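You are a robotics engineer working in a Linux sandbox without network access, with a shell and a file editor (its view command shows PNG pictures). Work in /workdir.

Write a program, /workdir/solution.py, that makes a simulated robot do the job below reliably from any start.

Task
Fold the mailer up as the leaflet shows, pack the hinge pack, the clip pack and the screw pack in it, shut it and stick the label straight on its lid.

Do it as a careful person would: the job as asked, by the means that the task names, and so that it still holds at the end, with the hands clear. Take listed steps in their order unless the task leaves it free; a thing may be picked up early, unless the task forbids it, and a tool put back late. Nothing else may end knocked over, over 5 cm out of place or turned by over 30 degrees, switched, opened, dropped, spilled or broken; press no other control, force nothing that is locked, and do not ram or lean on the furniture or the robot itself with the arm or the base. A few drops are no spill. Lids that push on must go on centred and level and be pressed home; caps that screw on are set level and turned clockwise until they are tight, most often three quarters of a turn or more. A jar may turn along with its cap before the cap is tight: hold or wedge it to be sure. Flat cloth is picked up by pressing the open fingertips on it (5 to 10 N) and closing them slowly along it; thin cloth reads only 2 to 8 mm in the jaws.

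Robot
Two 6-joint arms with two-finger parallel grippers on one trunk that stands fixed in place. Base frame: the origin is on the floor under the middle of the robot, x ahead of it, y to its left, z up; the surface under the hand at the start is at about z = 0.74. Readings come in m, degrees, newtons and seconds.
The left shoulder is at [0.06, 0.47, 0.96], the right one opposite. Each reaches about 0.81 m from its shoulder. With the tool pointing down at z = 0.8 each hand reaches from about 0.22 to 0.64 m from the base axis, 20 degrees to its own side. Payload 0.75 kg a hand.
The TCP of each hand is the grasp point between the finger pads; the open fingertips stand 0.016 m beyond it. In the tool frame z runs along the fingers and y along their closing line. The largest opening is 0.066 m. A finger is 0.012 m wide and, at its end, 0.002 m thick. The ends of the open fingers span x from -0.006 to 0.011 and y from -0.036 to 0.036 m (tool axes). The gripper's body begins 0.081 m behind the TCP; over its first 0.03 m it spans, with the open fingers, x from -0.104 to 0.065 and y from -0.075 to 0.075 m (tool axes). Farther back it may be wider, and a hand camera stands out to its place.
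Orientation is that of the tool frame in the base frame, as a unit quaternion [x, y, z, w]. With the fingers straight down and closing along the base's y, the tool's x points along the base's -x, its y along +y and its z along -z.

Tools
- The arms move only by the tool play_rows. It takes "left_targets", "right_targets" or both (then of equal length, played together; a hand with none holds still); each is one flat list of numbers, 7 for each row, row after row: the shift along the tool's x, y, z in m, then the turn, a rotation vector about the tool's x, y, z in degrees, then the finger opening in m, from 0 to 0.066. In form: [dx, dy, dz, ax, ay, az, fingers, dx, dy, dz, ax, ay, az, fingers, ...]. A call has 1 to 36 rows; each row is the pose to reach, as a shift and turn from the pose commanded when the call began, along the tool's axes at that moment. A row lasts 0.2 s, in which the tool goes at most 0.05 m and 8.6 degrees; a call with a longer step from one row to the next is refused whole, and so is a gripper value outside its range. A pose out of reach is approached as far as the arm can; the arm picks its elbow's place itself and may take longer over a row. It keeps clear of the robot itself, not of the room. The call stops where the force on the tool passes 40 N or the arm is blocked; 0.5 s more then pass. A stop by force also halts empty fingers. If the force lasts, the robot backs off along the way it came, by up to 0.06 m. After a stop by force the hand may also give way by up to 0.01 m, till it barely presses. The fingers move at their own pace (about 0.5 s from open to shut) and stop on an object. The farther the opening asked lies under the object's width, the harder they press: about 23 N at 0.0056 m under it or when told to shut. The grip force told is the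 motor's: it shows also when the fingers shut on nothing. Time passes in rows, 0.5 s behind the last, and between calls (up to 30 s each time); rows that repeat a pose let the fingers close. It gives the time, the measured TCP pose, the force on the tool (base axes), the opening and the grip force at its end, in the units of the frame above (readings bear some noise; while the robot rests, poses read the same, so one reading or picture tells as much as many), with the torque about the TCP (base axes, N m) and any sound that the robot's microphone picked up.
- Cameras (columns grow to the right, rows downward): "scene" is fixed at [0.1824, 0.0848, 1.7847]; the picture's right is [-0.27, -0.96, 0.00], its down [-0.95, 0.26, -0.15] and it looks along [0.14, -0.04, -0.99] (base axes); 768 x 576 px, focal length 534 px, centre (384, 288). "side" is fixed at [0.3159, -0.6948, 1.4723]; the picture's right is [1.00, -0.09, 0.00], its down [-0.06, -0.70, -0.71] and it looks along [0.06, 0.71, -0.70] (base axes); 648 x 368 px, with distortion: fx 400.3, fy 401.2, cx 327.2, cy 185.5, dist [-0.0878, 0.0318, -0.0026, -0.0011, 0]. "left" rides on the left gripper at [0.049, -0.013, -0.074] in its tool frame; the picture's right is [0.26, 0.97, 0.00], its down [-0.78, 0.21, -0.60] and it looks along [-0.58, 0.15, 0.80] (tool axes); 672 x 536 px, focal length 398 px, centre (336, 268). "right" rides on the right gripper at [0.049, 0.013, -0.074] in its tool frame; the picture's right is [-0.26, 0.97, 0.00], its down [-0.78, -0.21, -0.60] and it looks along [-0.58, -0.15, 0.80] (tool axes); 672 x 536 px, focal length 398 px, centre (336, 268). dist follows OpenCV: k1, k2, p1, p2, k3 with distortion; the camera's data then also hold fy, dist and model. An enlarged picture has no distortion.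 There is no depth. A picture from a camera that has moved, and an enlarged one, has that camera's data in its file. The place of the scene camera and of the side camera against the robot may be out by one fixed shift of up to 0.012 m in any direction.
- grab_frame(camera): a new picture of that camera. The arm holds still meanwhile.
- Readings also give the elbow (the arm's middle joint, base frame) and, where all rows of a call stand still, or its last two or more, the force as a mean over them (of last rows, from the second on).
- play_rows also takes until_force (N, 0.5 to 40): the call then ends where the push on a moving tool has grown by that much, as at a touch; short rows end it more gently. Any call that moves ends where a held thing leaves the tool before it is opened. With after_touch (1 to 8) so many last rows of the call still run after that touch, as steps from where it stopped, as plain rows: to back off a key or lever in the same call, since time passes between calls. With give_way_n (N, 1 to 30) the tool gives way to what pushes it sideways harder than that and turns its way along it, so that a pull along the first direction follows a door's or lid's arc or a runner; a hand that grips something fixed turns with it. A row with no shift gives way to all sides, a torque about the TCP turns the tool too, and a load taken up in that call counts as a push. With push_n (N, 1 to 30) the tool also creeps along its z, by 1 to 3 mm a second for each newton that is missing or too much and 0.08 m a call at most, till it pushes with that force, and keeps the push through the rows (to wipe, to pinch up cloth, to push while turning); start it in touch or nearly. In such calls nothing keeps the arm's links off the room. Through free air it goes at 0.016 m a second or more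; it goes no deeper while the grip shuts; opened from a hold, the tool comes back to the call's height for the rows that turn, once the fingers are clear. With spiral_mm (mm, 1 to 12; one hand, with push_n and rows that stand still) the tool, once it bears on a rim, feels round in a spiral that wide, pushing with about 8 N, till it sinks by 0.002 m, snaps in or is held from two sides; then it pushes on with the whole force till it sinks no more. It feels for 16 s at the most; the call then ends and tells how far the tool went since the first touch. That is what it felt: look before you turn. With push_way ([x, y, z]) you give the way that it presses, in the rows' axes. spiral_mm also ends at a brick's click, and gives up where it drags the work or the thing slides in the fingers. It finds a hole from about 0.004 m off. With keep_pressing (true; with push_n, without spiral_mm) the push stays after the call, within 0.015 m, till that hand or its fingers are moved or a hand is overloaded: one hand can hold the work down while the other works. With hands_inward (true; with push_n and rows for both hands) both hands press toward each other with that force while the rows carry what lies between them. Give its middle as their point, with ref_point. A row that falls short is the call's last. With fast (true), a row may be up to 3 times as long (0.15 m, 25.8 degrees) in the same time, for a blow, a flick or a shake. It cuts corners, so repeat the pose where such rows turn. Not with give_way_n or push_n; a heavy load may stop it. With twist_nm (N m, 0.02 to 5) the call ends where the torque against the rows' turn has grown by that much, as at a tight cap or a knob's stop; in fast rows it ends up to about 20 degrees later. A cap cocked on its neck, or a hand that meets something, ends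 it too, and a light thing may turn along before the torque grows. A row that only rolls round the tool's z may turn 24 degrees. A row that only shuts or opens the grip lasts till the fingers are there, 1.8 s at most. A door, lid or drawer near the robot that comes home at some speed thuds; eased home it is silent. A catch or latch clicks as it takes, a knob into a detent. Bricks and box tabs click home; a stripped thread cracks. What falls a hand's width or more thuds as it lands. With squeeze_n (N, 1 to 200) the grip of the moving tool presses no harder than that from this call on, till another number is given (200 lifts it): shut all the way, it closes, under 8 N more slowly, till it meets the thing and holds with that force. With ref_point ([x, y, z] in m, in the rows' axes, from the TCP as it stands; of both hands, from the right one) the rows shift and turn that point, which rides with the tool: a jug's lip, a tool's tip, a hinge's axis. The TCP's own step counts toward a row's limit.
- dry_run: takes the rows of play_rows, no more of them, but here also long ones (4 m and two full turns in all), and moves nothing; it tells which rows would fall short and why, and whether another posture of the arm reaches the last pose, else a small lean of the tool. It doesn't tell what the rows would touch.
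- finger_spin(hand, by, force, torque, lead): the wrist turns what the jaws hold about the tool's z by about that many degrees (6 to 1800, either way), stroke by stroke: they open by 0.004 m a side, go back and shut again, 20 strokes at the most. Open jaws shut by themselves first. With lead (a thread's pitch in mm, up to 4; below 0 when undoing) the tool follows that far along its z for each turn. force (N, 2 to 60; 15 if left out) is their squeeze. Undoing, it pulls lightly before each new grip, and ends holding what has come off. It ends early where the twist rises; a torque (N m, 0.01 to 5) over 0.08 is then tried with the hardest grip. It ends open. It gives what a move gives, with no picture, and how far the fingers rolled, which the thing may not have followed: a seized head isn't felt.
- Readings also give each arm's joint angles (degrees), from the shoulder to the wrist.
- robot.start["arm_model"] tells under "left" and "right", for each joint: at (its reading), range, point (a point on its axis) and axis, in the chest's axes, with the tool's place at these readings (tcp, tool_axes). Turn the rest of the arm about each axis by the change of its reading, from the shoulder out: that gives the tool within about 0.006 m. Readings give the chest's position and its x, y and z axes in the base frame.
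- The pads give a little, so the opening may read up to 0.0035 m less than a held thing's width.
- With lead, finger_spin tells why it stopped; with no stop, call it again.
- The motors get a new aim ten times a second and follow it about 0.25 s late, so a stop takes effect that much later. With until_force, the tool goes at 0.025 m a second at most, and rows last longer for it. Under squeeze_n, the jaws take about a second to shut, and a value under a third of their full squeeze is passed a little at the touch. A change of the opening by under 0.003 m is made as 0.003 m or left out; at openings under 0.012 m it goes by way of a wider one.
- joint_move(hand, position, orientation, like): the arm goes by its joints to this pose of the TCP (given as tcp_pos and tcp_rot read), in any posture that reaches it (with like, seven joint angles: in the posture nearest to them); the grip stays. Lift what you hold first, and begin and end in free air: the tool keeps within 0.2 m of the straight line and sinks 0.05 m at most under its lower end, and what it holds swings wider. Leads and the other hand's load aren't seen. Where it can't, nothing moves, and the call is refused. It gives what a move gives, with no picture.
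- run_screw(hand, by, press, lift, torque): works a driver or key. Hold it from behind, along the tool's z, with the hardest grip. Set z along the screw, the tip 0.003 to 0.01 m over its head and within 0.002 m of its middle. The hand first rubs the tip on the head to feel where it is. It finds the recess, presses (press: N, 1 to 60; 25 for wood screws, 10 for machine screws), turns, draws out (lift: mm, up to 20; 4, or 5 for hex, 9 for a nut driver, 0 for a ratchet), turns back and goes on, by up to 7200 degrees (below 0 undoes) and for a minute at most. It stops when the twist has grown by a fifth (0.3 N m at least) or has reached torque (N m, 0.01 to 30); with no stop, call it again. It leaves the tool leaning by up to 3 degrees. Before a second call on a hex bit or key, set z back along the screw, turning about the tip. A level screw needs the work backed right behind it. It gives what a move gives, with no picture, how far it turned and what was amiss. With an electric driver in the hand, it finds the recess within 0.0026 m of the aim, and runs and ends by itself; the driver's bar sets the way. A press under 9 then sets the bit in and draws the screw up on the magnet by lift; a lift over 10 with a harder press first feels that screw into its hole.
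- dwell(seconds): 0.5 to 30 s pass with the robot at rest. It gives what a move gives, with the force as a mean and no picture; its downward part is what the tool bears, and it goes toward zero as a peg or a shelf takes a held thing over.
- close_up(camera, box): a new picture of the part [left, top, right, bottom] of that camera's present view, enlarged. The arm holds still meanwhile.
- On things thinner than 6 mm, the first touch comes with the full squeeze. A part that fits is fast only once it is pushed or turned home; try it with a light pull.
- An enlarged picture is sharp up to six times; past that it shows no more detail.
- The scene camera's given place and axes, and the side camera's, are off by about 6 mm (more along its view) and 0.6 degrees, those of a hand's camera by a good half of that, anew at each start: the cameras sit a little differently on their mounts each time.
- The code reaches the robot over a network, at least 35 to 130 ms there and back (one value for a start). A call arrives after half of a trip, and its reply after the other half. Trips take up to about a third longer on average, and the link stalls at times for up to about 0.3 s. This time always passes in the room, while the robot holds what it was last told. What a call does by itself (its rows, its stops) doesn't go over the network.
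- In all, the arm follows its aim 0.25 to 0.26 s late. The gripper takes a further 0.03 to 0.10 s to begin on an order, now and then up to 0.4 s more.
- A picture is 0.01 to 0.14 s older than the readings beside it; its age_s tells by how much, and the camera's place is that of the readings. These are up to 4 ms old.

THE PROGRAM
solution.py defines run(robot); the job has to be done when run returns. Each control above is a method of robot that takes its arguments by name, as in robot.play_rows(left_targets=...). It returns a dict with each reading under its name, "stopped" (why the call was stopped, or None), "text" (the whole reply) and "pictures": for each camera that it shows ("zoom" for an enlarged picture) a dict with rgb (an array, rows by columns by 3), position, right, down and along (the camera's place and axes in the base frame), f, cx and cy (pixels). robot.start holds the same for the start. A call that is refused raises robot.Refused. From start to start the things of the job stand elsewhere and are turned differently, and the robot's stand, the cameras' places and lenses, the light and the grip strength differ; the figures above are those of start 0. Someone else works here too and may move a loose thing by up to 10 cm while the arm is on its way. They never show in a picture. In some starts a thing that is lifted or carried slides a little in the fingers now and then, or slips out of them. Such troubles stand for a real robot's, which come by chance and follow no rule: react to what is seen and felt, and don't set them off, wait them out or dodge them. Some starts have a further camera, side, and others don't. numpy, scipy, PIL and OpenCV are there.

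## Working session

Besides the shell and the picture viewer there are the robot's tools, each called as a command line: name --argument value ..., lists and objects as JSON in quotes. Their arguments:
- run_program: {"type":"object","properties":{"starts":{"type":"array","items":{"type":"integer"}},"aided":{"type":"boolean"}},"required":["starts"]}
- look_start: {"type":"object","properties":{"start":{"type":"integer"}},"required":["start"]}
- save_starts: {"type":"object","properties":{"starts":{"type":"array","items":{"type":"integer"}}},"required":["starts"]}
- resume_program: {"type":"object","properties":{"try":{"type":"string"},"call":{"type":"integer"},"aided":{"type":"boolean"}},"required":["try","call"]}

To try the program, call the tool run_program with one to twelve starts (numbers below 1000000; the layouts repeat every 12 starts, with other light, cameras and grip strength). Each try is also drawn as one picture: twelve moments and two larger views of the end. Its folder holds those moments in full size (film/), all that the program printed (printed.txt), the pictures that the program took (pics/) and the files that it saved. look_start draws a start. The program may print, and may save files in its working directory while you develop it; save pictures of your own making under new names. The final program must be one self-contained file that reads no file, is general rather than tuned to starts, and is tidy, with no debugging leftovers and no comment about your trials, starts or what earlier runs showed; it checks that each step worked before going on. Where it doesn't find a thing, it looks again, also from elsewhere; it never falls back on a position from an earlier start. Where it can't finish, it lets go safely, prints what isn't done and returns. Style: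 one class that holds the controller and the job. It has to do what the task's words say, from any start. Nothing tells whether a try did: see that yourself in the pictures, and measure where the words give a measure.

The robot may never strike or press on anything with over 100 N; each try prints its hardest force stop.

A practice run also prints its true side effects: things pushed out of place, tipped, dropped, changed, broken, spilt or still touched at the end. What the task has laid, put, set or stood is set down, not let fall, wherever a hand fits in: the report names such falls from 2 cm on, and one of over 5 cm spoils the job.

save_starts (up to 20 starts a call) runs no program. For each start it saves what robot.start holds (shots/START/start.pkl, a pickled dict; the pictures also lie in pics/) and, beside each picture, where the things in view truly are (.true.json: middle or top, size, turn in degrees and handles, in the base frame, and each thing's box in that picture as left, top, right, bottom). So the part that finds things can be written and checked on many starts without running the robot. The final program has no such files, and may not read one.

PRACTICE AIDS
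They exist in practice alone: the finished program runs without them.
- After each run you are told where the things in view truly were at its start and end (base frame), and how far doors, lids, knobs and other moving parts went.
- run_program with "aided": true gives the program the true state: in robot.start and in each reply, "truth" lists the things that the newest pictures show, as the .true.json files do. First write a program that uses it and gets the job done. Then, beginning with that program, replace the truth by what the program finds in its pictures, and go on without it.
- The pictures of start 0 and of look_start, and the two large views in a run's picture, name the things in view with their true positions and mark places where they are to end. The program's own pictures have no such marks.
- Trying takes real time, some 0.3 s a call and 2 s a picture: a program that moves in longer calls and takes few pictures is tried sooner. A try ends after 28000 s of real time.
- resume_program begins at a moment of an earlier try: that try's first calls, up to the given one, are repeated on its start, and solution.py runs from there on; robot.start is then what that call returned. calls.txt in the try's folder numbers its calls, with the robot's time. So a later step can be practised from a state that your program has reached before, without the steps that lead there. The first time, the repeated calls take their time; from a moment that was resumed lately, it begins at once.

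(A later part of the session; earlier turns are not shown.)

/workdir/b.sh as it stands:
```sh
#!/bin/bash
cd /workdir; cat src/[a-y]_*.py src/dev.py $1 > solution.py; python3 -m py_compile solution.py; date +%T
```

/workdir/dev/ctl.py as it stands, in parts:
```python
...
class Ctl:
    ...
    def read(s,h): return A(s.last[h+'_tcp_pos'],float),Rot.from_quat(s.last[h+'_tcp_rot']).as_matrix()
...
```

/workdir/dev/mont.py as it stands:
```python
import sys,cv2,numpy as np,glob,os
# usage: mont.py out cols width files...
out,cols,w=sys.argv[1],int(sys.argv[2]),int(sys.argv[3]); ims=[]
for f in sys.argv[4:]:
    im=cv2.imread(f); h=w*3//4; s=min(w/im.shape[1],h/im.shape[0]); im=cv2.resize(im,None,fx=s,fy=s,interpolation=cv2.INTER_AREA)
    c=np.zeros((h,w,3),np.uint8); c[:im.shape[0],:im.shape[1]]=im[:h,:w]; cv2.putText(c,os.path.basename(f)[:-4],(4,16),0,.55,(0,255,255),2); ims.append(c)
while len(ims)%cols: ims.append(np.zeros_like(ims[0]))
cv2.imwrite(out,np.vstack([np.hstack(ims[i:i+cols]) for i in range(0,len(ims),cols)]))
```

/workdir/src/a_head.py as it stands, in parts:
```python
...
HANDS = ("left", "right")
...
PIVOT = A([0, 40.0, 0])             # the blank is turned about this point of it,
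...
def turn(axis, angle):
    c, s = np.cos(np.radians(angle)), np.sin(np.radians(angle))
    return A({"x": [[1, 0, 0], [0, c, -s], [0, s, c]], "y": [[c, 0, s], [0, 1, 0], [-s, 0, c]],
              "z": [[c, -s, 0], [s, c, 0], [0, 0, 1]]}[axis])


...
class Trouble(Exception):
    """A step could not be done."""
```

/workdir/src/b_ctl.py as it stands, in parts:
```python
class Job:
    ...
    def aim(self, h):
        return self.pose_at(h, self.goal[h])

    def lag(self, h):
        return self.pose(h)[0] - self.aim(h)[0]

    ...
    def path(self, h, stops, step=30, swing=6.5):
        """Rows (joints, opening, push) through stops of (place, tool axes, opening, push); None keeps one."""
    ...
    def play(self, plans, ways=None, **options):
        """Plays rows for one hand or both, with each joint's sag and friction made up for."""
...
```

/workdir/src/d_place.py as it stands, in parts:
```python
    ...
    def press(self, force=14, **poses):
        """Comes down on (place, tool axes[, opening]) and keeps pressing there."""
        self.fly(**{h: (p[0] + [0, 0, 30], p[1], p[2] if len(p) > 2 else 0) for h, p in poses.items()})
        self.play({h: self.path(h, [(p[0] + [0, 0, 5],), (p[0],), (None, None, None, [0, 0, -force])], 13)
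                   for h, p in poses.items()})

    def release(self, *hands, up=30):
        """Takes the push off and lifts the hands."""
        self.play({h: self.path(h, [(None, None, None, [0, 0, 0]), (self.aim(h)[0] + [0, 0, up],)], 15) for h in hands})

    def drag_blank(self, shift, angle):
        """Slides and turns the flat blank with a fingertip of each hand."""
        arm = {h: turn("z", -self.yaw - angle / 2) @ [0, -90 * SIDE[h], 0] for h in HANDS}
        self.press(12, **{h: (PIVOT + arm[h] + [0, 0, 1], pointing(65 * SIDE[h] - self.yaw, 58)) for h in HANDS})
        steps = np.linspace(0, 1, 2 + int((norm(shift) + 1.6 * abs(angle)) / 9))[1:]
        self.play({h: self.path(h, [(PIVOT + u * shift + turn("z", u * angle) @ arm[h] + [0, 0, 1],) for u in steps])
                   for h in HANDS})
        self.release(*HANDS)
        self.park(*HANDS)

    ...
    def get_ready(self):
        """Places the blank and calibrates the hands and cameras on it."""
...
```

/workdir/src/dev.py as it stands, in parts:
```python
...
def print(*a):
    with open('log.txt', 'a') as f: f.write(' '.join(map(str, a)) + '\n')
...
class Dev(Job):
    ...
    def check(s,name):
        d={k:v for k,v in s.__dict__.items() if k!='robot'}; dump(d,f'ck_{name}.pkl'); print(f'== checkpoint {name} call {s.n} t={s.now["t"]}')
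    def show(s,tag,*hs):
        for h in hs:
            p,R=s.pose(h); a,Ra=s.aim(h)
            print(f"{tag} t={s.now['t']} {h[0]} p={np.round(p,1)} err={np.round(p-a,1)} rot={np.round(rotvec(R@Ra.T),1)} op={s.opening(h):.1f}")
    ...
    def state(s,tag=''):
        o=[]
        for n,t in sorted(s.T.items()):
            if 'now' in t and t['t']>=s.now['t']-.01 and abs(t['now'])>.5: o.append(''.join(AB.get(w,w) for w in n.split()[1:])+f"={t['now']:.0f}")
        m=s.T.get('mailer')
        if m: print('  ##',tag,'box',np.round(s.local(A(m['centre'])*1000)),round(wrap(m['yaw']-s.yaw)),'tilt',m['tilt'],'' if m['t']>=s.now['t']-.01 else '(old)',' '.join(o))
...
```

run_program --starts '[5,4,0,2]' --aided true

```text
start 5: the program ran to its end; ended at 101 s after 64 calls; force stops 0; side effects: none; picture: runs/013_start5/film.png
truly, at the start (base frame, m): mailer middle [0.425, -0.042, 0.741], turned 75.0 degrees; hinge pack middle [0.348, 0.477, 0.748], turned 92.0 degrees; mailer inside top [0.421, -0.041, 0.743], turned 75.0 degrees; clip pack middle [0.49, 0.266, 0.748], turned -87.0 degrees; screw pack middle [0.505, 0.356, 0.748], turned -62.0 degrees; label middle [0.528, -0.341, 0.815], turned -76.0 degrees; mailer left back ear middle [0.317, -0.136, 0.741], turned to 0.0 degrees (shut 90.0, open 0.0); mailer back wall middle [0.346, -0.021, 0.741], turned to -0.0 degrees (shut 90.0, open 0.0); mailer left outer wall middle [0.393, -0.164, 0.741], turned to -0.0 degrees (shut 90.0, open 0.0); mailer left lid wing middle [0.241, -0.104, 0.741], turned to 0.0 degrees (shut 90.0, open 0.0); mailer left wall top middle [0.385, -0.194, 0.741], turned to 0.0 degrees (shut 90.0, open 0.0); mailer lid middle [0.269, 0.0, 0.741], turned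 to -0.0 degrees (shut 90.0, open 0.0); mailer left inner wall middle [0.377, -0.223, 0.741], turned to 0.0 degrees (shut 90.0, open 0.0); mailer right inner wall middle [0.474, 0.139, 0.741], turned to 0.0 degrees (shut 90.0, open 0.0); mailer left front ear middle [0.472, -0.177, 0.741], turned to -0.0 degrees (shut 90.0, open 0.0); mailer front wall middle [0.504, -0.063, 0.741], turned to 0.0 degrees (shut 90.0, open 0.0)
truly, at the end (base frame, m): mailer middle [0.386, -0.06, 0.742], turned -1.0 degrees; hinge pack middle [0.348, 0.477, 0.748], turned 92.0 degrees; mailer inside top [0.386, -0.056, 0.743], turned -1.0 degrees; clip pack middle [0.49, 0.266, 0.748], turned -87.0 degrees; screw pack middle [0.505, 0.356, 0.748], turned -62.0 degrees; label middle [0.528, -0.341, 0.815], turned -76.0 degrees; mailer tuck flap middle [0.39, 0.178, 0.742], turned to 0.0 degrees (shut 90.0, open 0.0); label feeder middle [0.567, -0.331, 0.777], turned -76.0 degrees; mailer left front ear middle [0.266, -0.138, 0.742], turned to 0.0 degrees (shut 90.0, open 0.0); mailer front wall middle [0.384, -0.141, 0.742], turned to 0.0 degrees (shut 90.0, open 0.0); mailer left lid wing middle [0.282, 0.104, 0.742], turned to 0.1 degrees (shut 90.0, open 0.0); mailer lid middle [0.389, 0.102, 0.742], turned to 0.0 degrees (shut 90.0, open 0.0); mailer right front ear middle [0.503, -0.142, 0.742], turned to 0.0 degrees (shut 90.0, open 0.0); mailer left outer wall middle [0.26, -0.058, 0.742], turned to 0.0 degrees (shut 90.0, open 0.0); mailer left wall top middle [0.229, -0.057, 0.742], turned to -0.0 degrees (shut 90.0, open 0.0); mailer left inner wall middle [0.199, -0.057, 0.742], turned to -0.0 degrees (shut 90.0, open 0.0)
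truly, parts that move: mailer left back ear turns from 90 (shut) to 0 (open) degrees: 0 at the start, 0 to 0.1 on the way, 0.1 at the end; mailer back wall turns from 90 (shut) to 0 (open) degrees: -0 at the start, -0 to -0 on the way, -0 at the end; mailer left outer wall turns from 90 (shut) to 0 (open) degrees: -0 at the start, -0 to -0 on the way, 0 at the end; mailer left lid wing turns from 90 (shut) to 0 (open) degrees: 0 at the start, 0 to 0.1 on the way, 0.1 at the end; mailer left wall top turns from 90 (shut) to 0 (open) degrees: 0 at the start, 0 to 0 on the way, -0 at the end; mailer lid turns from 90 (shut) to 0 (open) degrees: -0 at the start, -0 to -0 on the way, 0 at the end; mailer left inner wall turns from 90 (shut) to 0 (open) degrees: 0 at the start, 0 to 0 on the way, -0 at the end; mailer right inner wall turns from 90 (shut) to 0 (open) degrees: 0 at the start, 0 to 0 on the way, -0 at the end

start 4: the program ran to its end; ended at 93 s after 64 calls; force stops 0; side effects: none; picture: runs/013_start4/film.png
truly, at the start (base frame, m): mailer middle [0.445, 0.052, 0.741], turned 132.0 degrees; hinge pack middle [0.326, 0.297, 0.748], turned 48.0 degrees; mailer inside top [0.442, 0.049, 0.743], turned 132.0 degrees; clip pack middle [0.466, 0.257, 0.748], turned -32.0 degrees; screw pack middle [0.52, 0.369, 0.748], turned -151.0 degrees; label middle [0.499, -0.4, 0.815], turned -89.0 degrees; mailer right inner wall middle [0.32, 0.191, 0.741], turned to 0.0 degrees (shut 90.0, open 0.0); mailer right wall top middle [0.34, 0.169, 0.741], turned to 0.0 degrees (shut 90.0, open 0.0); mailer lid middle [0.324, -0.056, 0.741], turned to -0.0 degrees (shut 90.0, open 0.0); mailer right outer wall middle [0.361, 0.146,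 0.741], turned to -0.0 degrees (shut 90.0, open 0.0); mailer back wall middle [0.384, -0.002, 0.741], turned to -0.0 degrees (shut 90.0, open 0.0); mailer right front ear middle [0.425, 0.194, 0.741], turned to -0.0 degrees (shut 90.0, open 0.0); mailer left lid wing middle [0.395, -0.136, 0.741], turned to 0.0 degrees (shut 90.0, open 0.0); mailer tuck flap middle [0.268, -0.107, 0.741], turned to -0.0 degrees (shut 90.0, open 0.0); mailer left back ear middle [0.464, -0.09, 0.741], turned to 0.0 degrees (shut 90.0, open 0.0); mailer right lid wing middle [0.252, 0.023, 0.741], turned to 0.0 degrees (shut 90.0, open 0.0)
truly, at the end (base frame, m): mailer middle [0.372, 0.024, 0.742], turned -164.0 degrees; hinge pack middle [0.326, 0.297, 0.748], turned 48.0 degrees; mailer inside top [0.373, 0.021, 0.743], turned -164.0 degrees; clip pack middle [0.466, 0.257, 0.748], turned -32.0 degrees; screw pack middle [0.52, 0.369, 0.748], turned -151.0 degrees; label middle [0.499, -0.4, 0.815], turned -89.0 degrees; label feeder middle [0.539, -0.399, 0.777], turned -89.0 degrees; mailer tuck flap middle [0.436, -0.204, 0.742], turned to 0.0 degrees (shut 90.0, open 0.0); mailer right lid wing middle [0.313, -0.161, 0.742], turned to 0.2 degrees (shut 90.0, open 0.0); mailer lid middle [0.416, -0.131, 0.741], turned to 0.0 degrees (shut 90.0, open 0.0); mailer front wall middle [0.35, 0.103, 0.742], turned to 0.0 degrees (shut 90.0, open 0.0); mailer left front ear middle [0.465, 0.134, 0.742], turned to 0.1 degrees (shut 90.0, open 0.0); mailer right back ear middle [0.28, -0.085, 0.742], turned to 0.2 degrees (shut 90.0, open 0.0); mailer right front ear middle [0.236, 0.07, 0.742], turned to 0.0 degrees (shut 90.0, open 0.0); mailer back wall middle [0.394, -0.054,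 0.742], turned to -0.0 degrees (shut 90.0, open 0.0); mailer left lid wing middle [0.519, -0.103, 0.742], turned to 0.1 degrees (shut 90.0, open 0.0)
truly, parts that move: mailer right inner wall turns from 90 (shut) to 0 (open) degrees: 0 at the start, 0 to 0 on the way, -0 at the end; mailer right wall top turns from 90 (shut) to 0 (open) degrees: 0 at the start, 0 to 0 on the way, 0 at the end; mailer lid turns from 90 (shut) to 0 (open) degrees: -0 at the start, -0 to -0 on the way, 0 at the end; mailer right outer wall turns from 90 (shut) to 0 (open) degrees: -0 at the start, -0 to -0 on the way, -0 at the end; mailer back wall turns from 90 (shut) to 0 (open) degrees: -0 at the start, -0 to -0 on the way, -0 at the end; mailer right front ear turns from 90 (shut) to 0 (open) degrees: -0 at the start, -0 to -0 on the way, 0 at the end; mailer left lid wing turns from 90 (shut) to 0 (open) degrees: 0 at the start, 0 to 0.1 on the way, 0.1 at the end; mailer tuck flap turns from 90 (shut) to 0 (open) degrees: -0 at the start, -0 to -0 on the way, 0 at the end

start 0: the program ran to its end; ended at 120 s after 64 calls; force stops 0; side effects: none; picture: runs/013_start0/film.png
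truly, at the start (base frame, m): mailer middle [0.317, 0.055, 0.741], turned -78.0 degrees; hinge pack middle [0.272, 0.342, 0.748], turned -142.0 degrees; mailer inside top [0.321, 0.055, 0.743], turned -78.0 degrees; clip pack middle [0.572, 0.273, 0.748], turned -105.0 degrees; screw pack middle [0.392, 0.307, 0.748], turned 17.0 degrees; label middle [0.462, -0.352, 0.815], turned -79.0 degrees; mailer right outer wall middle [0.343, -0.069, 0.741], turned to -0.0 degrees (shut 90.0, open 0.0); mailer right wall top middle [0.35, -0.099, 0.741], turned to 0.0 degrees (shut 90.0, open 0.0); mailer left back ear middle [0.371, 0.187, 0.741], turned to 0.0 degrees (shut 90.0, open 0.0); mailer right back ear middle [0.42, -0.045, 0.741], turned to 0.0 degrees (shut 90.0, open 0.0); mailer left lid wing middle [0.454, 0.193, 0.741], turned to 0.0 degrees (shut 90.0, open 0.0); mailer right inner wall middle [0.356, -0.128, 0.741], turned to 0.0 degrees (shut 90.0, open 0.0); mailer right front ear middle [0.263, -0.078, 0.741], turned to -0.0 degrees (shut 90.0, open 0.0); mailer left inner wall middle [0.278, 0.238, 0.741], turned to 0.0 degrees (shut 90.0, open 0.0); mailer left wall top middle [0.284, 0.208, 0.741], turned to 0.0 degrees (shut 90.0, open 0.0); mailer left outer wall middle [0.291, 0.178, 0.741], turned to -0.0 degrees (shut 90.0, open 0.0)
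truly, at the end (base frame, m): mailer middle [0.317, 0.055, 0.741], turned -78.0 degrees; hinge pack middle [0.272, 0.342, 0.748], turned -142.0 degrees; mailer inside top [0.321, 0.055, 0.743], turned -78.0 degrees; clip pack middle [0.572, 0.273, 0.748], turned -105.0 degrees; screw pack middle [0.392, 0.307, 0.748], turned 17.0 degrees; label middle [0.462, -0.352, 0.815], turned -79.0 degrees; label feeder middle [0.501, -0.344, 0.777], turned -79.0 degrees; mailer left inner wall middle [0.278, 0.238, 0.741], turned to 0.0 degrees (shut 90.0, open 0.0); mailer right inner wall middle [0.356, -0.128, 0.741], turned to 0.0 degrees (shut 90.0, open 0.0); mailer left wall top middle [0.284, 0.208, 0.741], turned to 0.0 degrees (shut 90.0, open 0.0); mailer right wall top middle [0.35, -0.099, 0.741], turned to 0.0 degrees (shut 90.0, open 0.0); mailer left outer wall middle [0.291, 0.178, 0.741], turned to -0.0 degrees (shut 90.0, open 0.0); mailer right front ear middle [0.263, -0.078, 0.741], turned to -0.0 degrees (shut 90.0, open 0.0); mailer left back ear middle [0.371, 0.187, 0.741], turned to 0.0 degrees (shut 90.0, open 0.0); mailer right outer wall middle [0.343, -0.069, 0.741], turned to -0.0 degrees (shut 90.0, open 0.0); mailer left front ear middle [0.214, 0.154, 0.741], turned to -0.0 degrees (shut 90.0, open 0.0)
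truly, parts that move: mailer right outer wall turns from 90 (shut) to 0 (open) degrees: -0 at the start, -0 to -0 on the way, -0 at the end; mailer right wall top turns from 90 (shut) to 0 (open) degrees: 0 at the start, 0 to 0 on the way, 0 at the end; mailer left back ear turns from 90 (shut) to 0 (open) degrees: 0 at the start, 0 to 0 on the way, 0 at the end; mailer right back ear turns from 90 (shut) to 0 (open) degrees: 0 at the start, 0 to 0 on the way, 0 at the end; mailer left lid wing turns from 90 (shut) to 0 (open) degrees: 0 at the start, 0 to 0 on the way, 0 at the end; mailer right inner wall turns from 90 (shut) to 0 (open) degrees: 0 at the start, 0 to 0 on the way, 0 at the end; mailer right front ear turns from 90 (shut) to 0 (open) degrees: -0 at the start, -0 to -0 on the way, -0 at the end; mailer left inner wall turns from 90 (shut) to 0 (open) degrees: 0 at the start, 0 to 0 on the way, 0 at the end

start 2: the program ran to its end; ended at 73 s after 63 calls; force stops 0; side effects: none; picture: runs/013_start2/film.png
truly, at the start (base frame, m): mailer middle [0.362, 0.025, 0.741], turned -60.0 degrees; hinge pack middle [0.578, 0.421, 0.748], turned 56.0 degrees; mailer inside top [0.366, 0.027, 0.743], turned -60.0 degrees; clip pack middle [0.495, 0.289, 0.748], turned 142.0 degrees; screw pack middle [0.389, 0.27, 0.748], turned 108.0 degrees; label middle [0.368, -0.345, 0.815], turned -82.0 degrees; mailer left back ear middle [0.373, 0.168, 0.741], turned to 0.0 degrees (shut 90.0, open 0.0); mailer left lid wing middle [0.45, 0.199, 0.741], turned to 0.0 degrees (shut 90.0, open 0.0); mailer left inner wall middle [0.269, 0.187, 0.741], turned to 0.0 degrees (shut 90.0, open 0.0); mailer left wall top middle [0.284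, 0.161, 0.741], turned to 0.0 degrees (shut 90.0, open 0.0); mailer left outer wall middle [0.299, 0.134, 0.741], turned to -0.0 degrees (shut 90.0, open 0.0); mailer front wall middle [0.292, -0.016, 0.741], turned to 0.0 degrees (shut 90.0, open 0.0); mailer right front ear middle [0.352, -0.118, 0.741], turned to -0.0 degrees (shut 90.0, open 0.0); mailer right outer wall middle [0.425, -0.084, 0.741], turned to -0.0 degrees (shut 90.0, open 0.0); mailer lid middle [0.502, 0.105, 0.741], turned to -0.0 degrees (shut 90.0, open 0.0); mailer back wall middle [0.433, 0.066, 0.741], turned to -0.0 degrees (shut 90.0, open 0.0)
truly, at the end (base frame, m): mailer middle [0.35, -0.022, 0.742], turned -87.0 degrees; hinge pack middle [0.578, 0.421, 0.748], turned 56.0 degrees; mailer inside top [0.354, -0.021, 0.743], turned -87.0 degrees; clip pack middle [0.495, 0.289, 0.748], turned 142.0 degrees; screw pack middle [0.389, 0.27, 0.748], turned 108.0 degrees; label middle [0.368, -0.345, 0.815], turned -82.0 degrees; label feeder middle [0.408, -0.34, 0.777], turned -82.0 degrees; mailer right inner wall middle [0.361, -0.208, 0.742], turned to 0.0 degrees (shut 90.0, open 0.0); mailer right wall top middle [0.359, -0.178, 0.742], turned to 0.0 degrees (shut 90.0, open 0.0); mailer left inner wall middle [0.339, 0.165, 0.742], turned to -0.0 degrees (shut 90.0, open 0.0); mailer right front ear middle [0.277, -0.145, 0.742], turned to 0.0 degrees (shut 90.0, open 0.0); mailer right outer wall middle [0.357, -0.147, 0.742], turned to 0.0 degrees (shut 90.0, open 0.0); mailer left wall top middle [0.341, 0.135, 0.742], turned to -0.0 degrees (shut 90.0, open 0.0); mailer right back ear middle [0.437, -0.135, 0.742], turned to 0.0 degrees (shut 90.0, open 0.0); mailer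 left outer wall middle [0.342, 0.104, 0.742], turned to 0.0 degrees (shut 90.0, open 0.0); mailer left front ear middle [0.263, 0.092, 0.742], turned to 0.0 degrees (shut 90.0, open 0.0)
truly, parts that move: mailer left back ear turns from 90 (shut) to 0 (open) degrees: 0 at the start, 0 to 0 on the way, 0 at the end; mailer left lid wing turns from 90 (shut) to 0 (open) degrees: 0 at the start, 0 to 0 on the way, 0 at the end; mailer left inner wall turns from 90 (shut) to 0 (open) degrees: 0 at the start, 0 to 0 on the way, -0 at the end; mailer left wall top turns from 90 (shut) to 0 (open) degrees: 0 at the start, 0 to 0 on the way, -0 at the end; mailer left outer wall turns from 90 (shut) to 0 (open) degrees: -0 at the start, -0 to -0 on the way, 0 at the end; mailer front wall turns from 90 (shut) to 0 (open) degrees: 0 at the start, 0 to 0 on the way, 0 at the end; mailer right front ear turns from 90 (shut) to 0 (open) degrees: -0 at the start, -0 to -0 on the way, 0 at the end; mailer right outer wall turns from 90 (shut) to 0 (open) degrees: -0 at the start, -0 to -0 on the way, 0 at the end
```

```bash
cd /workdir; for d in runs/013*; do echo $d; cat $d/log.txt; done
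```

```text
runs/013_start0
blank [311.4   45.73 740.  ] -77.7
  ## scene box [-8.  7.  1.] 0 tilt 0  
blank [311.41  45.75 740.  ] -77.7
  ## scene box [-8.  7.  1.] 0 tilt 0  
blank [311.41  45.71 740.  ] -77.7
  ## scene box [-8.  7.  1.] 0 tilt 0  
blank [311.41  45.73 740.  ] -77.7
  ## scene box [-8.  7.  1.] 0 tilt 0  
blank [311.42  45.72 740.  ] -77.7
  ## scene box [-8.  7.  1.] 0 tilt 0  
blank [311.41  45.74 740.  ] -77.7
  ## scene box [-8.  7.  1.] 0 tilt 0  
blank [311.42  45.74 740.  ] -77.7
  ## scene box [-8.  7.  1.] 0 tilt 0  
blank [311.41  45.72 740.  ] -77.7
  ## scene box [-8.  7.  1.] 0 tilt 0  
blank [311.42  45.73 740.  ] -77.7
  ## scene box [-8.  7.  1.] 0 tilt 0  
Traceback (most recent call last):
  File "solution.py", line 683, in run
    try: main(robot)
         ~~~~^^^^^^^
  File "solution.py", line 690, in main
    j.get_ready(); del j.find_blank; j.state('cal')
    ~~~~~~~~~~~^^
  File "solution.py", line 618, in get_ready
    self.place_blank()
    ~~~~~~~~~~~~~~~~^^
  File "solution.py", line 612, in place_blank
    raise Trouble("the blank does not come to its place")
<run_path>.Trouble: the blank does not come to its place

runs/013_start2
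blank [352.52  24.32 740.  ] -60.2
  ## scene box [4. 9. 1.] 0 tilt 0  
blank [346.19 -23.76 740.  ] -81.8
  ## scene box [ 2. 10.  1.] 0 tilt 0  
blank [339.67 -21.8  740.  ] -86.8
  ## scene box [ 1. 10.  2.] 0 tilt 0  
blank [339.68 -21.83 740.  ] -86.8
  ## scene box [ 1. 10.  2.] 0 tilt 0  
  ## cal box [ 1. -2.  2.] 0 tilt 0  
{'left': array([ 1.33, -0.01, -0.05, -3.34, -0.77,  2.34]), 'right': array([-0.84,  0.01, -0.18,  2.15,  0.98,  1.19])} {'left': array([-3.39, -3.32, -2.45, -0.11,  0.14, -0.79]), 'right': array([-0.54, -0.73, -1.05, -0.11,  0.4 , -0.46])} 740.4868472080726 [18.41  0.72  7.5  -0.01  0.37  0.06]
[(179, 0.37), (173, 0.34), (129, 0.57), (260, 0.35), (156, 0.48), (205, 0.68), (211, 0.16), (134, 0.67), (186, 0.73), (128, 0.29), (313, 0.31), (151, 0.48), (244, 0.37), (213, 0.22)]
== checkpoint cal call 63 t=72.7
runs/013_start4
blank [456.83  59.67 740.  ] 132.1
  ## scene box [ 2. 14.  1.] 0 tilt 0  
blank [421.5   22.74 740.  ] 130.0
  ## scene box [ 1. 14.  2.] 0 tilt 0  
blank [433.48  29.79 740.  ] 146.1
  ## scene box [ 5. 13.  2.] 0 tilt 0  
blank [408.21  21.58 740.  ] 146.9
  ## scene box [ 6. 13.  2.] 0 tilt 0  
blank [429.24  37.3  740.  ] 167.1
  ## scene box [10. 10.  2.] 0 tilt 0  
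blank [396.91  26.75 740.  ] 167.5
  ## scene box [10.  9.  2.] 0 tilt 0  
blank [416.71  34.92 740.  ] -176.0
  ## scene box [13.  6.  2.] 0 tilt 0  
blank [384.27  25.38 740.  ] -175.9
  ## scene box [13.  6.  2.] 0 tilt 0  
blank [399.02  30.03 740.  ] -162.4
  ## scene box [14.  3.  2.] 0 tilt 0  
Traceback (most recent call last):
  File "solution.py", line 683, in run
    try: main(robot)
         ~~~~^^^^^^^
  File "solution.py", line 690, in main
    j.get_ready(); del j.find_blank; j.state('cal')
    ~~~~~~~~~~~^^
  File "solution.py", line 618, in get_ready
    self.place_blank()
    ~~~~~~~~~~~~~~~~^^
  File "solution.py", line 612, in place_blank
    raise Trouble("the blank does not come to its place")
<run_path>.Trouble: the blank does not come to its place

runs/013_start5
blank [432.2  -37.83 740.  ] 75.3
  ## scene box [-6.  6.  1.] 0 tilt 0  
blank [435.68 -48.05 740.  ] 51.0
  ## scene box [-7.  3.  2.] 0 tilt 0  
blank [440.04 -55.6  740.  ] 38.9
  ## scene box [-8.  1.  2.] 0 tilt 0  
blank [415.47 -47.44 740.  ] 38.8
  ## scene box [-9.  1.  2.] 0 tilt 0  
blank [436.81 -59.95 740.  ] 20.6
  ## scene box [-8. -1.  2.] -1 tilt 0  
blank [404.28 -52.18 740.  ] 20.8
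  ## scene box [-8. -1.  2.] -1 tilt 0  
blank [425.18 -59.59 740.  ] 7.3
  ## scene box [-8. -3.  2.] 0 tilt 0  
blank [399.19 -52.87 740.  ] 8.9
  ## scene box [-8. -3.  2.] 0 tilt 0  
blank [414.2  -61.93 740.  ] -1.5
  ## scene box [-7. -4.  2.] -1 tilt 0  
Traceback (most recent call last):
  File "solution.py", line 683, in run
    try: main(robot)
         ~~~~^^^^^^^
  File "solution.py", line 690, in main
    j.get_ready(); del j.find_blank; j.state('cal')
    ~~~~~~~~~~~^^
  File "solution.py", line 618, in get_ready
    self.place_blank()
    ~~~~~~~~~~~~~~~~^^
  File "solution.py", line 612, in place_blank
    raise Trouble("the blank does not come to its place")
<run_path>.Trouble: the blank does not come to its place
```

```bash
cd /workdir; ls runs/013_start0 runs/013_start0/film; head -30 runs/013_start0/calls.txt; python3 dev/mont.py tmp/a.png 2 640 $(ls runs/013_start0/film/* | head -4)
```

```text
runs/013_start0:
calls.txt
film
film.png
log.txt
pics
printed.txt
solution.py

runs/013_start0/film:
00_0s.png
01_9s.png
02_27s.png
03_33s.png
04_40s.png
05_54s.png
06_67s.png
07_80s.png
08_88s.png
09_99s.png
10_112s.png
11_120s.png
1 2.1 s play_rows
2 2.1 s grab_frame
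3 2.5 s close_up
4 5.3 s play_rows
5 6.1 s play_rows
6 8.9 s play_rows
7 10.7 s play_rows
8 13.8 s play_rows
9 13.8 s grab_frame
10 14.3 s close_up
11 17.4 s play_rows
12 19.3 s play_rows
13 22.1 s play_rows
14 23.8 s play_rows
15 27.0 s play_rows
16 27.0 s grab_frame
17 27.6 s close_up
18 30.7 s play_rows
19 32.6 s play_rows
20 35.4 s play_rows
21 37.1 s play_rows
22 40.3 s play_rows
23 40.4 s grab_frame
24 40.8 s close_up
25 44.0 s play_rows
26 46.0 s play_rows
27 48.8 s play_rows
28 50.6 s play_rows
29 53.8 s play_rows
30 53.9 s grab_frame
```

View /workdir/tmp/a.png

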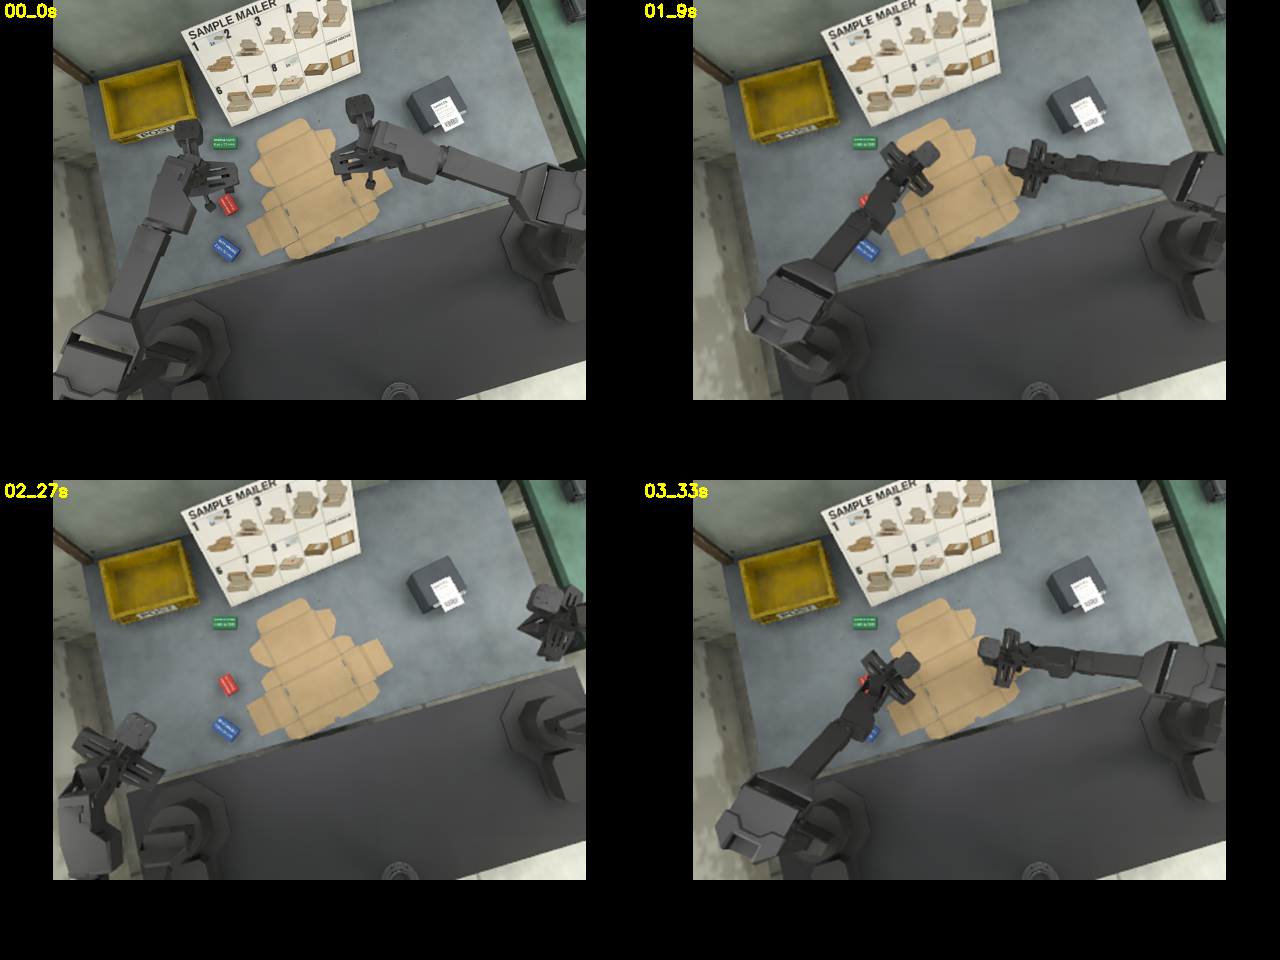

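```bash
cd /workdir; python3 - <<'E'
s=open('src/d_place.py').read()
s=s.replace('''                   for h, p in poses.items()})

    def release''','''                   for h, p in poses.items()})
        for _ in range(5):
            sunk = {h: self.lag(h)[2] for h in poses if self.lag(h)[2] < -1.5}
            if not sunk:
                return
            self.play({h: self.path(h, [(self.aim(h)[0] + [0, 0, depth],)]) for h, depth in sunk.items()})
        raise Trouble("a hand finds nothing to press on")

    def release''')
s=s.replace('''        self.play({h: self.path(h, [(PIVOT + u * shift + turn("z", u * angle) @ arm[h] + [0, 0, 1],) for u in steps])
                   for h in HANDS})
''','''        self.play({h: self.path(h, [(self.aim(h)[0] + u * shift + turn("z", u * angle) @ arm[h] - arm[h],) for u in steps])
                   for h in HANDS})
''').replace("PIVOT + arm[h] + [0, 0, 1]","PIVOT + arm[h] + [0, 0, 3]")
open('src/d_place.py','w').write(s)
E
cat > dev/e7.py <<'E'
def main(robot):
    j=Dev(robot); fb=j.find_blank; rl=j.release; pr=j.press
    def f():
        v=fb(); print('blank',j.origin,round(j.yaw,1)); return v
    def r(*a,**k): j.show(' end',*a); rl(*a,**k)
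    def p(*a,**k): pr(*a,**k); j.show(' pressed',*k)
    j.find_blank=f; j.release=r; j.press=p
    j.get_ready(); del j.find_blank,j.release,j.press; j.state('cal')
    print(j.zero,j.mount,j.table,j.scene_fix); print([(len(e),round(float(np.median(e)),2)) for e in j.fit_error]); j.check('cal')
E
./b.sh dev/e7.py
```

```text
05:48:35
```

run_program --starts '[5,0]' --aided true

```text
start 5: the program ran to its end; ended at 101 s after 64 calls; force stops 0; side effects: none; picture: runs/014_start5/film.png
truly, at the start (base frame, m): mailer middle [0.425, -0.042, 0.741], turned 75.0 degrees; hinge pack middle [0.348, 0.477, 0.748], turned 92.0 degrees; mailer inside top [0.421, -0.041, 0.743], turned 75.0 degrees; clip pack middle [0.49, 0.266, 0.748], turned -87.0 degrees; screw pack middle [0.505, 0.356, 0.748], turned -62.0 degrees; label middle [0.528, -0.341, 0.815], turned -76.0 degrees; mailer left back ear middle [0.317, -0.136, 0.741], turned to 0.0 degrees (shut 90.0, open 0.0); mailer back wall middle [0.346, -0.021, 0.741], turned to -0.0 degrees (shut 90.0, open 0.0); mailer left outer wall middle [0.393, -0.164, 0.741], turned to -0.0 degrees (shut 90.0, open 0.0); mailer left lid wing middle [0.241, -0.104, 0.741], turned to 0.0 degrees (shut 90.0, open 0.0); mailer left wall top middle [0.385, -0.194, 0.741], turned to 0.0 degrees (shut 90.0, open 0.0); mailer lid middle [0.269, 0.0, 0.741], turned to -0.0 degrees (shut 90.0, open 0.0); mailer left inner wall middle [0.377, -0.223, 0.741], turned to 0.0 degrees (shut 90.0, open 0.0); mailer right inner wall middle [0.474, 0.139, 0.741], turned to 0.0 degrees (shut 90.0, open 0.0); mailer left front ear middle [0.472, -0.177, 0.741], turned to -0.0 degrees (shut 90.0, open 0.0);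 mailer front wall middle [0.504, -0.063, 0.741], turned to 0.0 degrees (shut 90.0, open 0.0)
truly, at the end (base frame, m): mailer middle [0.386, -0.06, 0.742], turned -1.0 degrees; hinge pack middle [0.348, 0.477, 0.748], turned 92.0 degrees; mailer inside top [0.386, -0.056, 0.743], turned -1.0 degrees; clip pack middle [0.49, 0.266, 0.748], turned -87.0 degrees; screw pack middle [0.505, 0.356, 0.748], turned -62.0 degrees; label middle [0.528, -0.341, 0.815], turned -76.0 degrees; mailer tuck flap middle [0.388, 0.178, 0.742], turned to 0.0 degrees (shut 90.0, open 0.0); label feeder middle [0.567, -0.331, 0.777], turned -76.0 degrees; mailer left front ear middle [0.266, -0.139, 0.742], turned to 0.0 degrees (shut 90.0, open 0.0); mailer front wall middle [0.385, -0.141, 0.742], turned to 0.0 degrees (shut 90.0, open 0.0); mailer left lid wing middle [0.28, 0.103, 0.742], turned to 0.1 degrees (shut 90.0, open 0.0); mailer lid middle [0.387, 0.101, 0.741], turned to 0.0 degrees (shut 90.0, open 0.0); mailer right front ear middle [0.503, -0.142, 0.742], turned to 0.0 degrees (shut 90.0, open 0.0); mailer left outer wall middle [0.26, -0.059, 0.742], turned to 0.0 degrees (shut 90.0, open 0.0); mailer left wall top middle [0.229, -0.058, 0.742], turned to 0.0 degrees (shut 90.0, open 0.0); mailer left inner wall middle [0.199, -0.058, 0.742], turned to 0.0 degrees (shut 90.0, open 0.0)
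truly, parts that move: mailer left back ear turns from 90 (shut) to 0 (open) degrees: 0 at the start, 0 to 0.2 on the way, 0.2 at the end; mailer back wall turns from 90 (shut) to 0 (open) degrees: -0 at the start, -0 to -0 on the way, -0 at the end; mailer left outer wall turns from 90 (shut) to 0 (open) degrees: -0 at the start, -0 to -0 on the way, 0 at the end; mailer left lid wing turns from 90 (shut) to 0 (open) degrees: 0 at the start, 0 to 0.1 on the way, 0.1 at the end; mailer left wall top turns from 90 (shut) to 0 (open) degrees: 0 at the start, 0 to 0 on the way, 0 at the end; mailer lid turns from 90 (shut) to 0 (open) degrees: -0 at the start, -0 to -0 on the way, 0 at the end; mailer left inner wall turns from 90 (shut) to 0 (open) degrees: 0 at the start, 0 to 0 on the way, 0 at the end; mailer right inner wall turns from 90 (shut) to 0 (open) degrees: 0 at the start, 0 to 0 on the way, -0 at the end

start 0: the program ran to its end; ended at 121 s after 64 calls; force stops 0; side effects: none; picture: runs/014_start0/film.png
truly, at the start (base frame, m): mailer middle [0.317, 0.055, 0.741], turned -78.0 degrees; hinge pack middle [0.272, 0.342, 0.748], turned -142.0 degrees; mailer inside top [0.321, 0.055, 0.743], turned -78.0 degrees; clip pack middle [0.572, 0.273, 0.748], turned -105.0 degrees; screw pack middle [0.392, 0.307, 0.748], turned 17.0 degrees; label middle [0.462, -0.352, 0.815], turned -79.0 degrees; mailer right outer wall middle [0.343, -0.069, 0.741], turned to -0.0 degrees (shut 90.0, open 0.0); mailer right wall top middle [0.35, -0.099, 0.741], turned to 0.0 degrees (shut 90.0, open 0.0); mailer left back ear middle [0.371, 0.187, 0.741], turned to 0.0 degrees (shut 90.0, open 0.0); mailer right back ear middle [0.42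, -0.045, 0.741], turned to 0.0 degrees (shut 90.0, open 0.0); mailer left lid wing middle [0.454, 0.193, 0.741], turned to 0.0 degrees (shut 90.0, open 0.0); mailer right inner wall middle [0.356, -0.128, 0.741], turned to 0.0 degrees (shut 90.0, open 0.0); mailer right front ear middle [0.263, -0.078, 0.741], turned to -0.0 degrees (shut 90.0, open 0.0); mailer left inner wall middle [0.278, 0.238, 0.741], turned to 0.0 degrees (shut 90.0, open 0.0); mailer left wall top middle [0.284, 0.208, 0.741], turned to 0.0 degrees (shut 90.0, open 0.0); mailer left outer wall middle [0.291, 0.178, 0.741], turned to -0.0 degrees (shut 90.0, open 0.0)
truly, at the end (base frame, m): mailer middle [0.317, 0.055, 0.741], turned -78.0 degrees; hinge pack middle [0.272, 0.342, 0.748], turned -142.0 degrees; mailer inside top [0.321, 0.055, 0.743], turned -78.0 degrees; clip pack middle [0.572, 0.273, 0.748], turned -105.0 degrees; screw pack middle [0.392, 0.307, 0.748], turned 17.0 degrees; label middle [0.462, -0.352, 0.815], turned -79.0 degrees; label feeder middle [0.501, -0.344, 0.777], turned -79.0 degrees; mailer left inner wall middle [0.278, 0.238, 0.741], turned to 0.0 degrees (shut 90.0, open 0.0); mailer right inner wall middle [0.356, -0.128, 0.741], turned to 0.0 degrees (shut 90.0, open 0.0); mailer left wall top middle [0.284, 0.208, 0.741], turned to 0.0 degrees (shut 90.0, open 0.0); mailer right wall top middle [0.35, -0.099, 0.741], turned to 0.0 degrees (shut 90.0, open 0.0); mailer left outer wall middle [0.291, 0.178, 0.741], turned to -0.0 degrees (shut 90.0, open 0.0); mailer left back ear middle [0.371, 0.187, 0.741], turned to 0.0 degrees (shut 90.0, open 0.0); mailer right front ear middle [0.263, -0.078, 0.741], turned to -0.0 degrees (shut 90.0, open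 0.0); mailer right outer wall middle [0.343, -0.069, 0.741], turned to -0.0 degrees (shut 90.0, open 0.0); mailer left front ear middle [0.214, 0.154, 0.741], turned to -0.0 degrees (shut 90.0, open 0.0)
truly, parts that move: mailer right outer wall turns from 90 (shut) to 0 (open) degrees: -0 at the start, -0 to -0 on the way, -0 at the end; mailer right wall top turns from 90 (shut) to 0 (open) degrees: 0 at the start, 0 to 0 on the way, 0 at the end; mailer left back ear turns from 90 (shut) to 0 (open) degrees: 0 at the start, 0 to 0 on the way, 0 at the end; mailer right back ear turns from 90 (shut) to 0 (open) degrees: 0 at the start, 0 to 0 on the way, 0 at the end; mailer left lid wing turns from 90 (shut) to 0 (open) degrees: 0 at the start, 0 to 0 on the way, 0 at the end; mailer right inner wall turns from 90 (shut) to 0 (open) degrees: 0 at the start, 0 to 0 on the way, 0 at the end; mailer right front ear turns from 90 (shut) to 0 (open) degrees: -0 at the start, -0 to -0 on the way, -0 at the end; mailer left inner wall turns from 90 (shut) to 0 (open) degrees: 0 at the start, 0 to 0 on the way, 0 at the end
```

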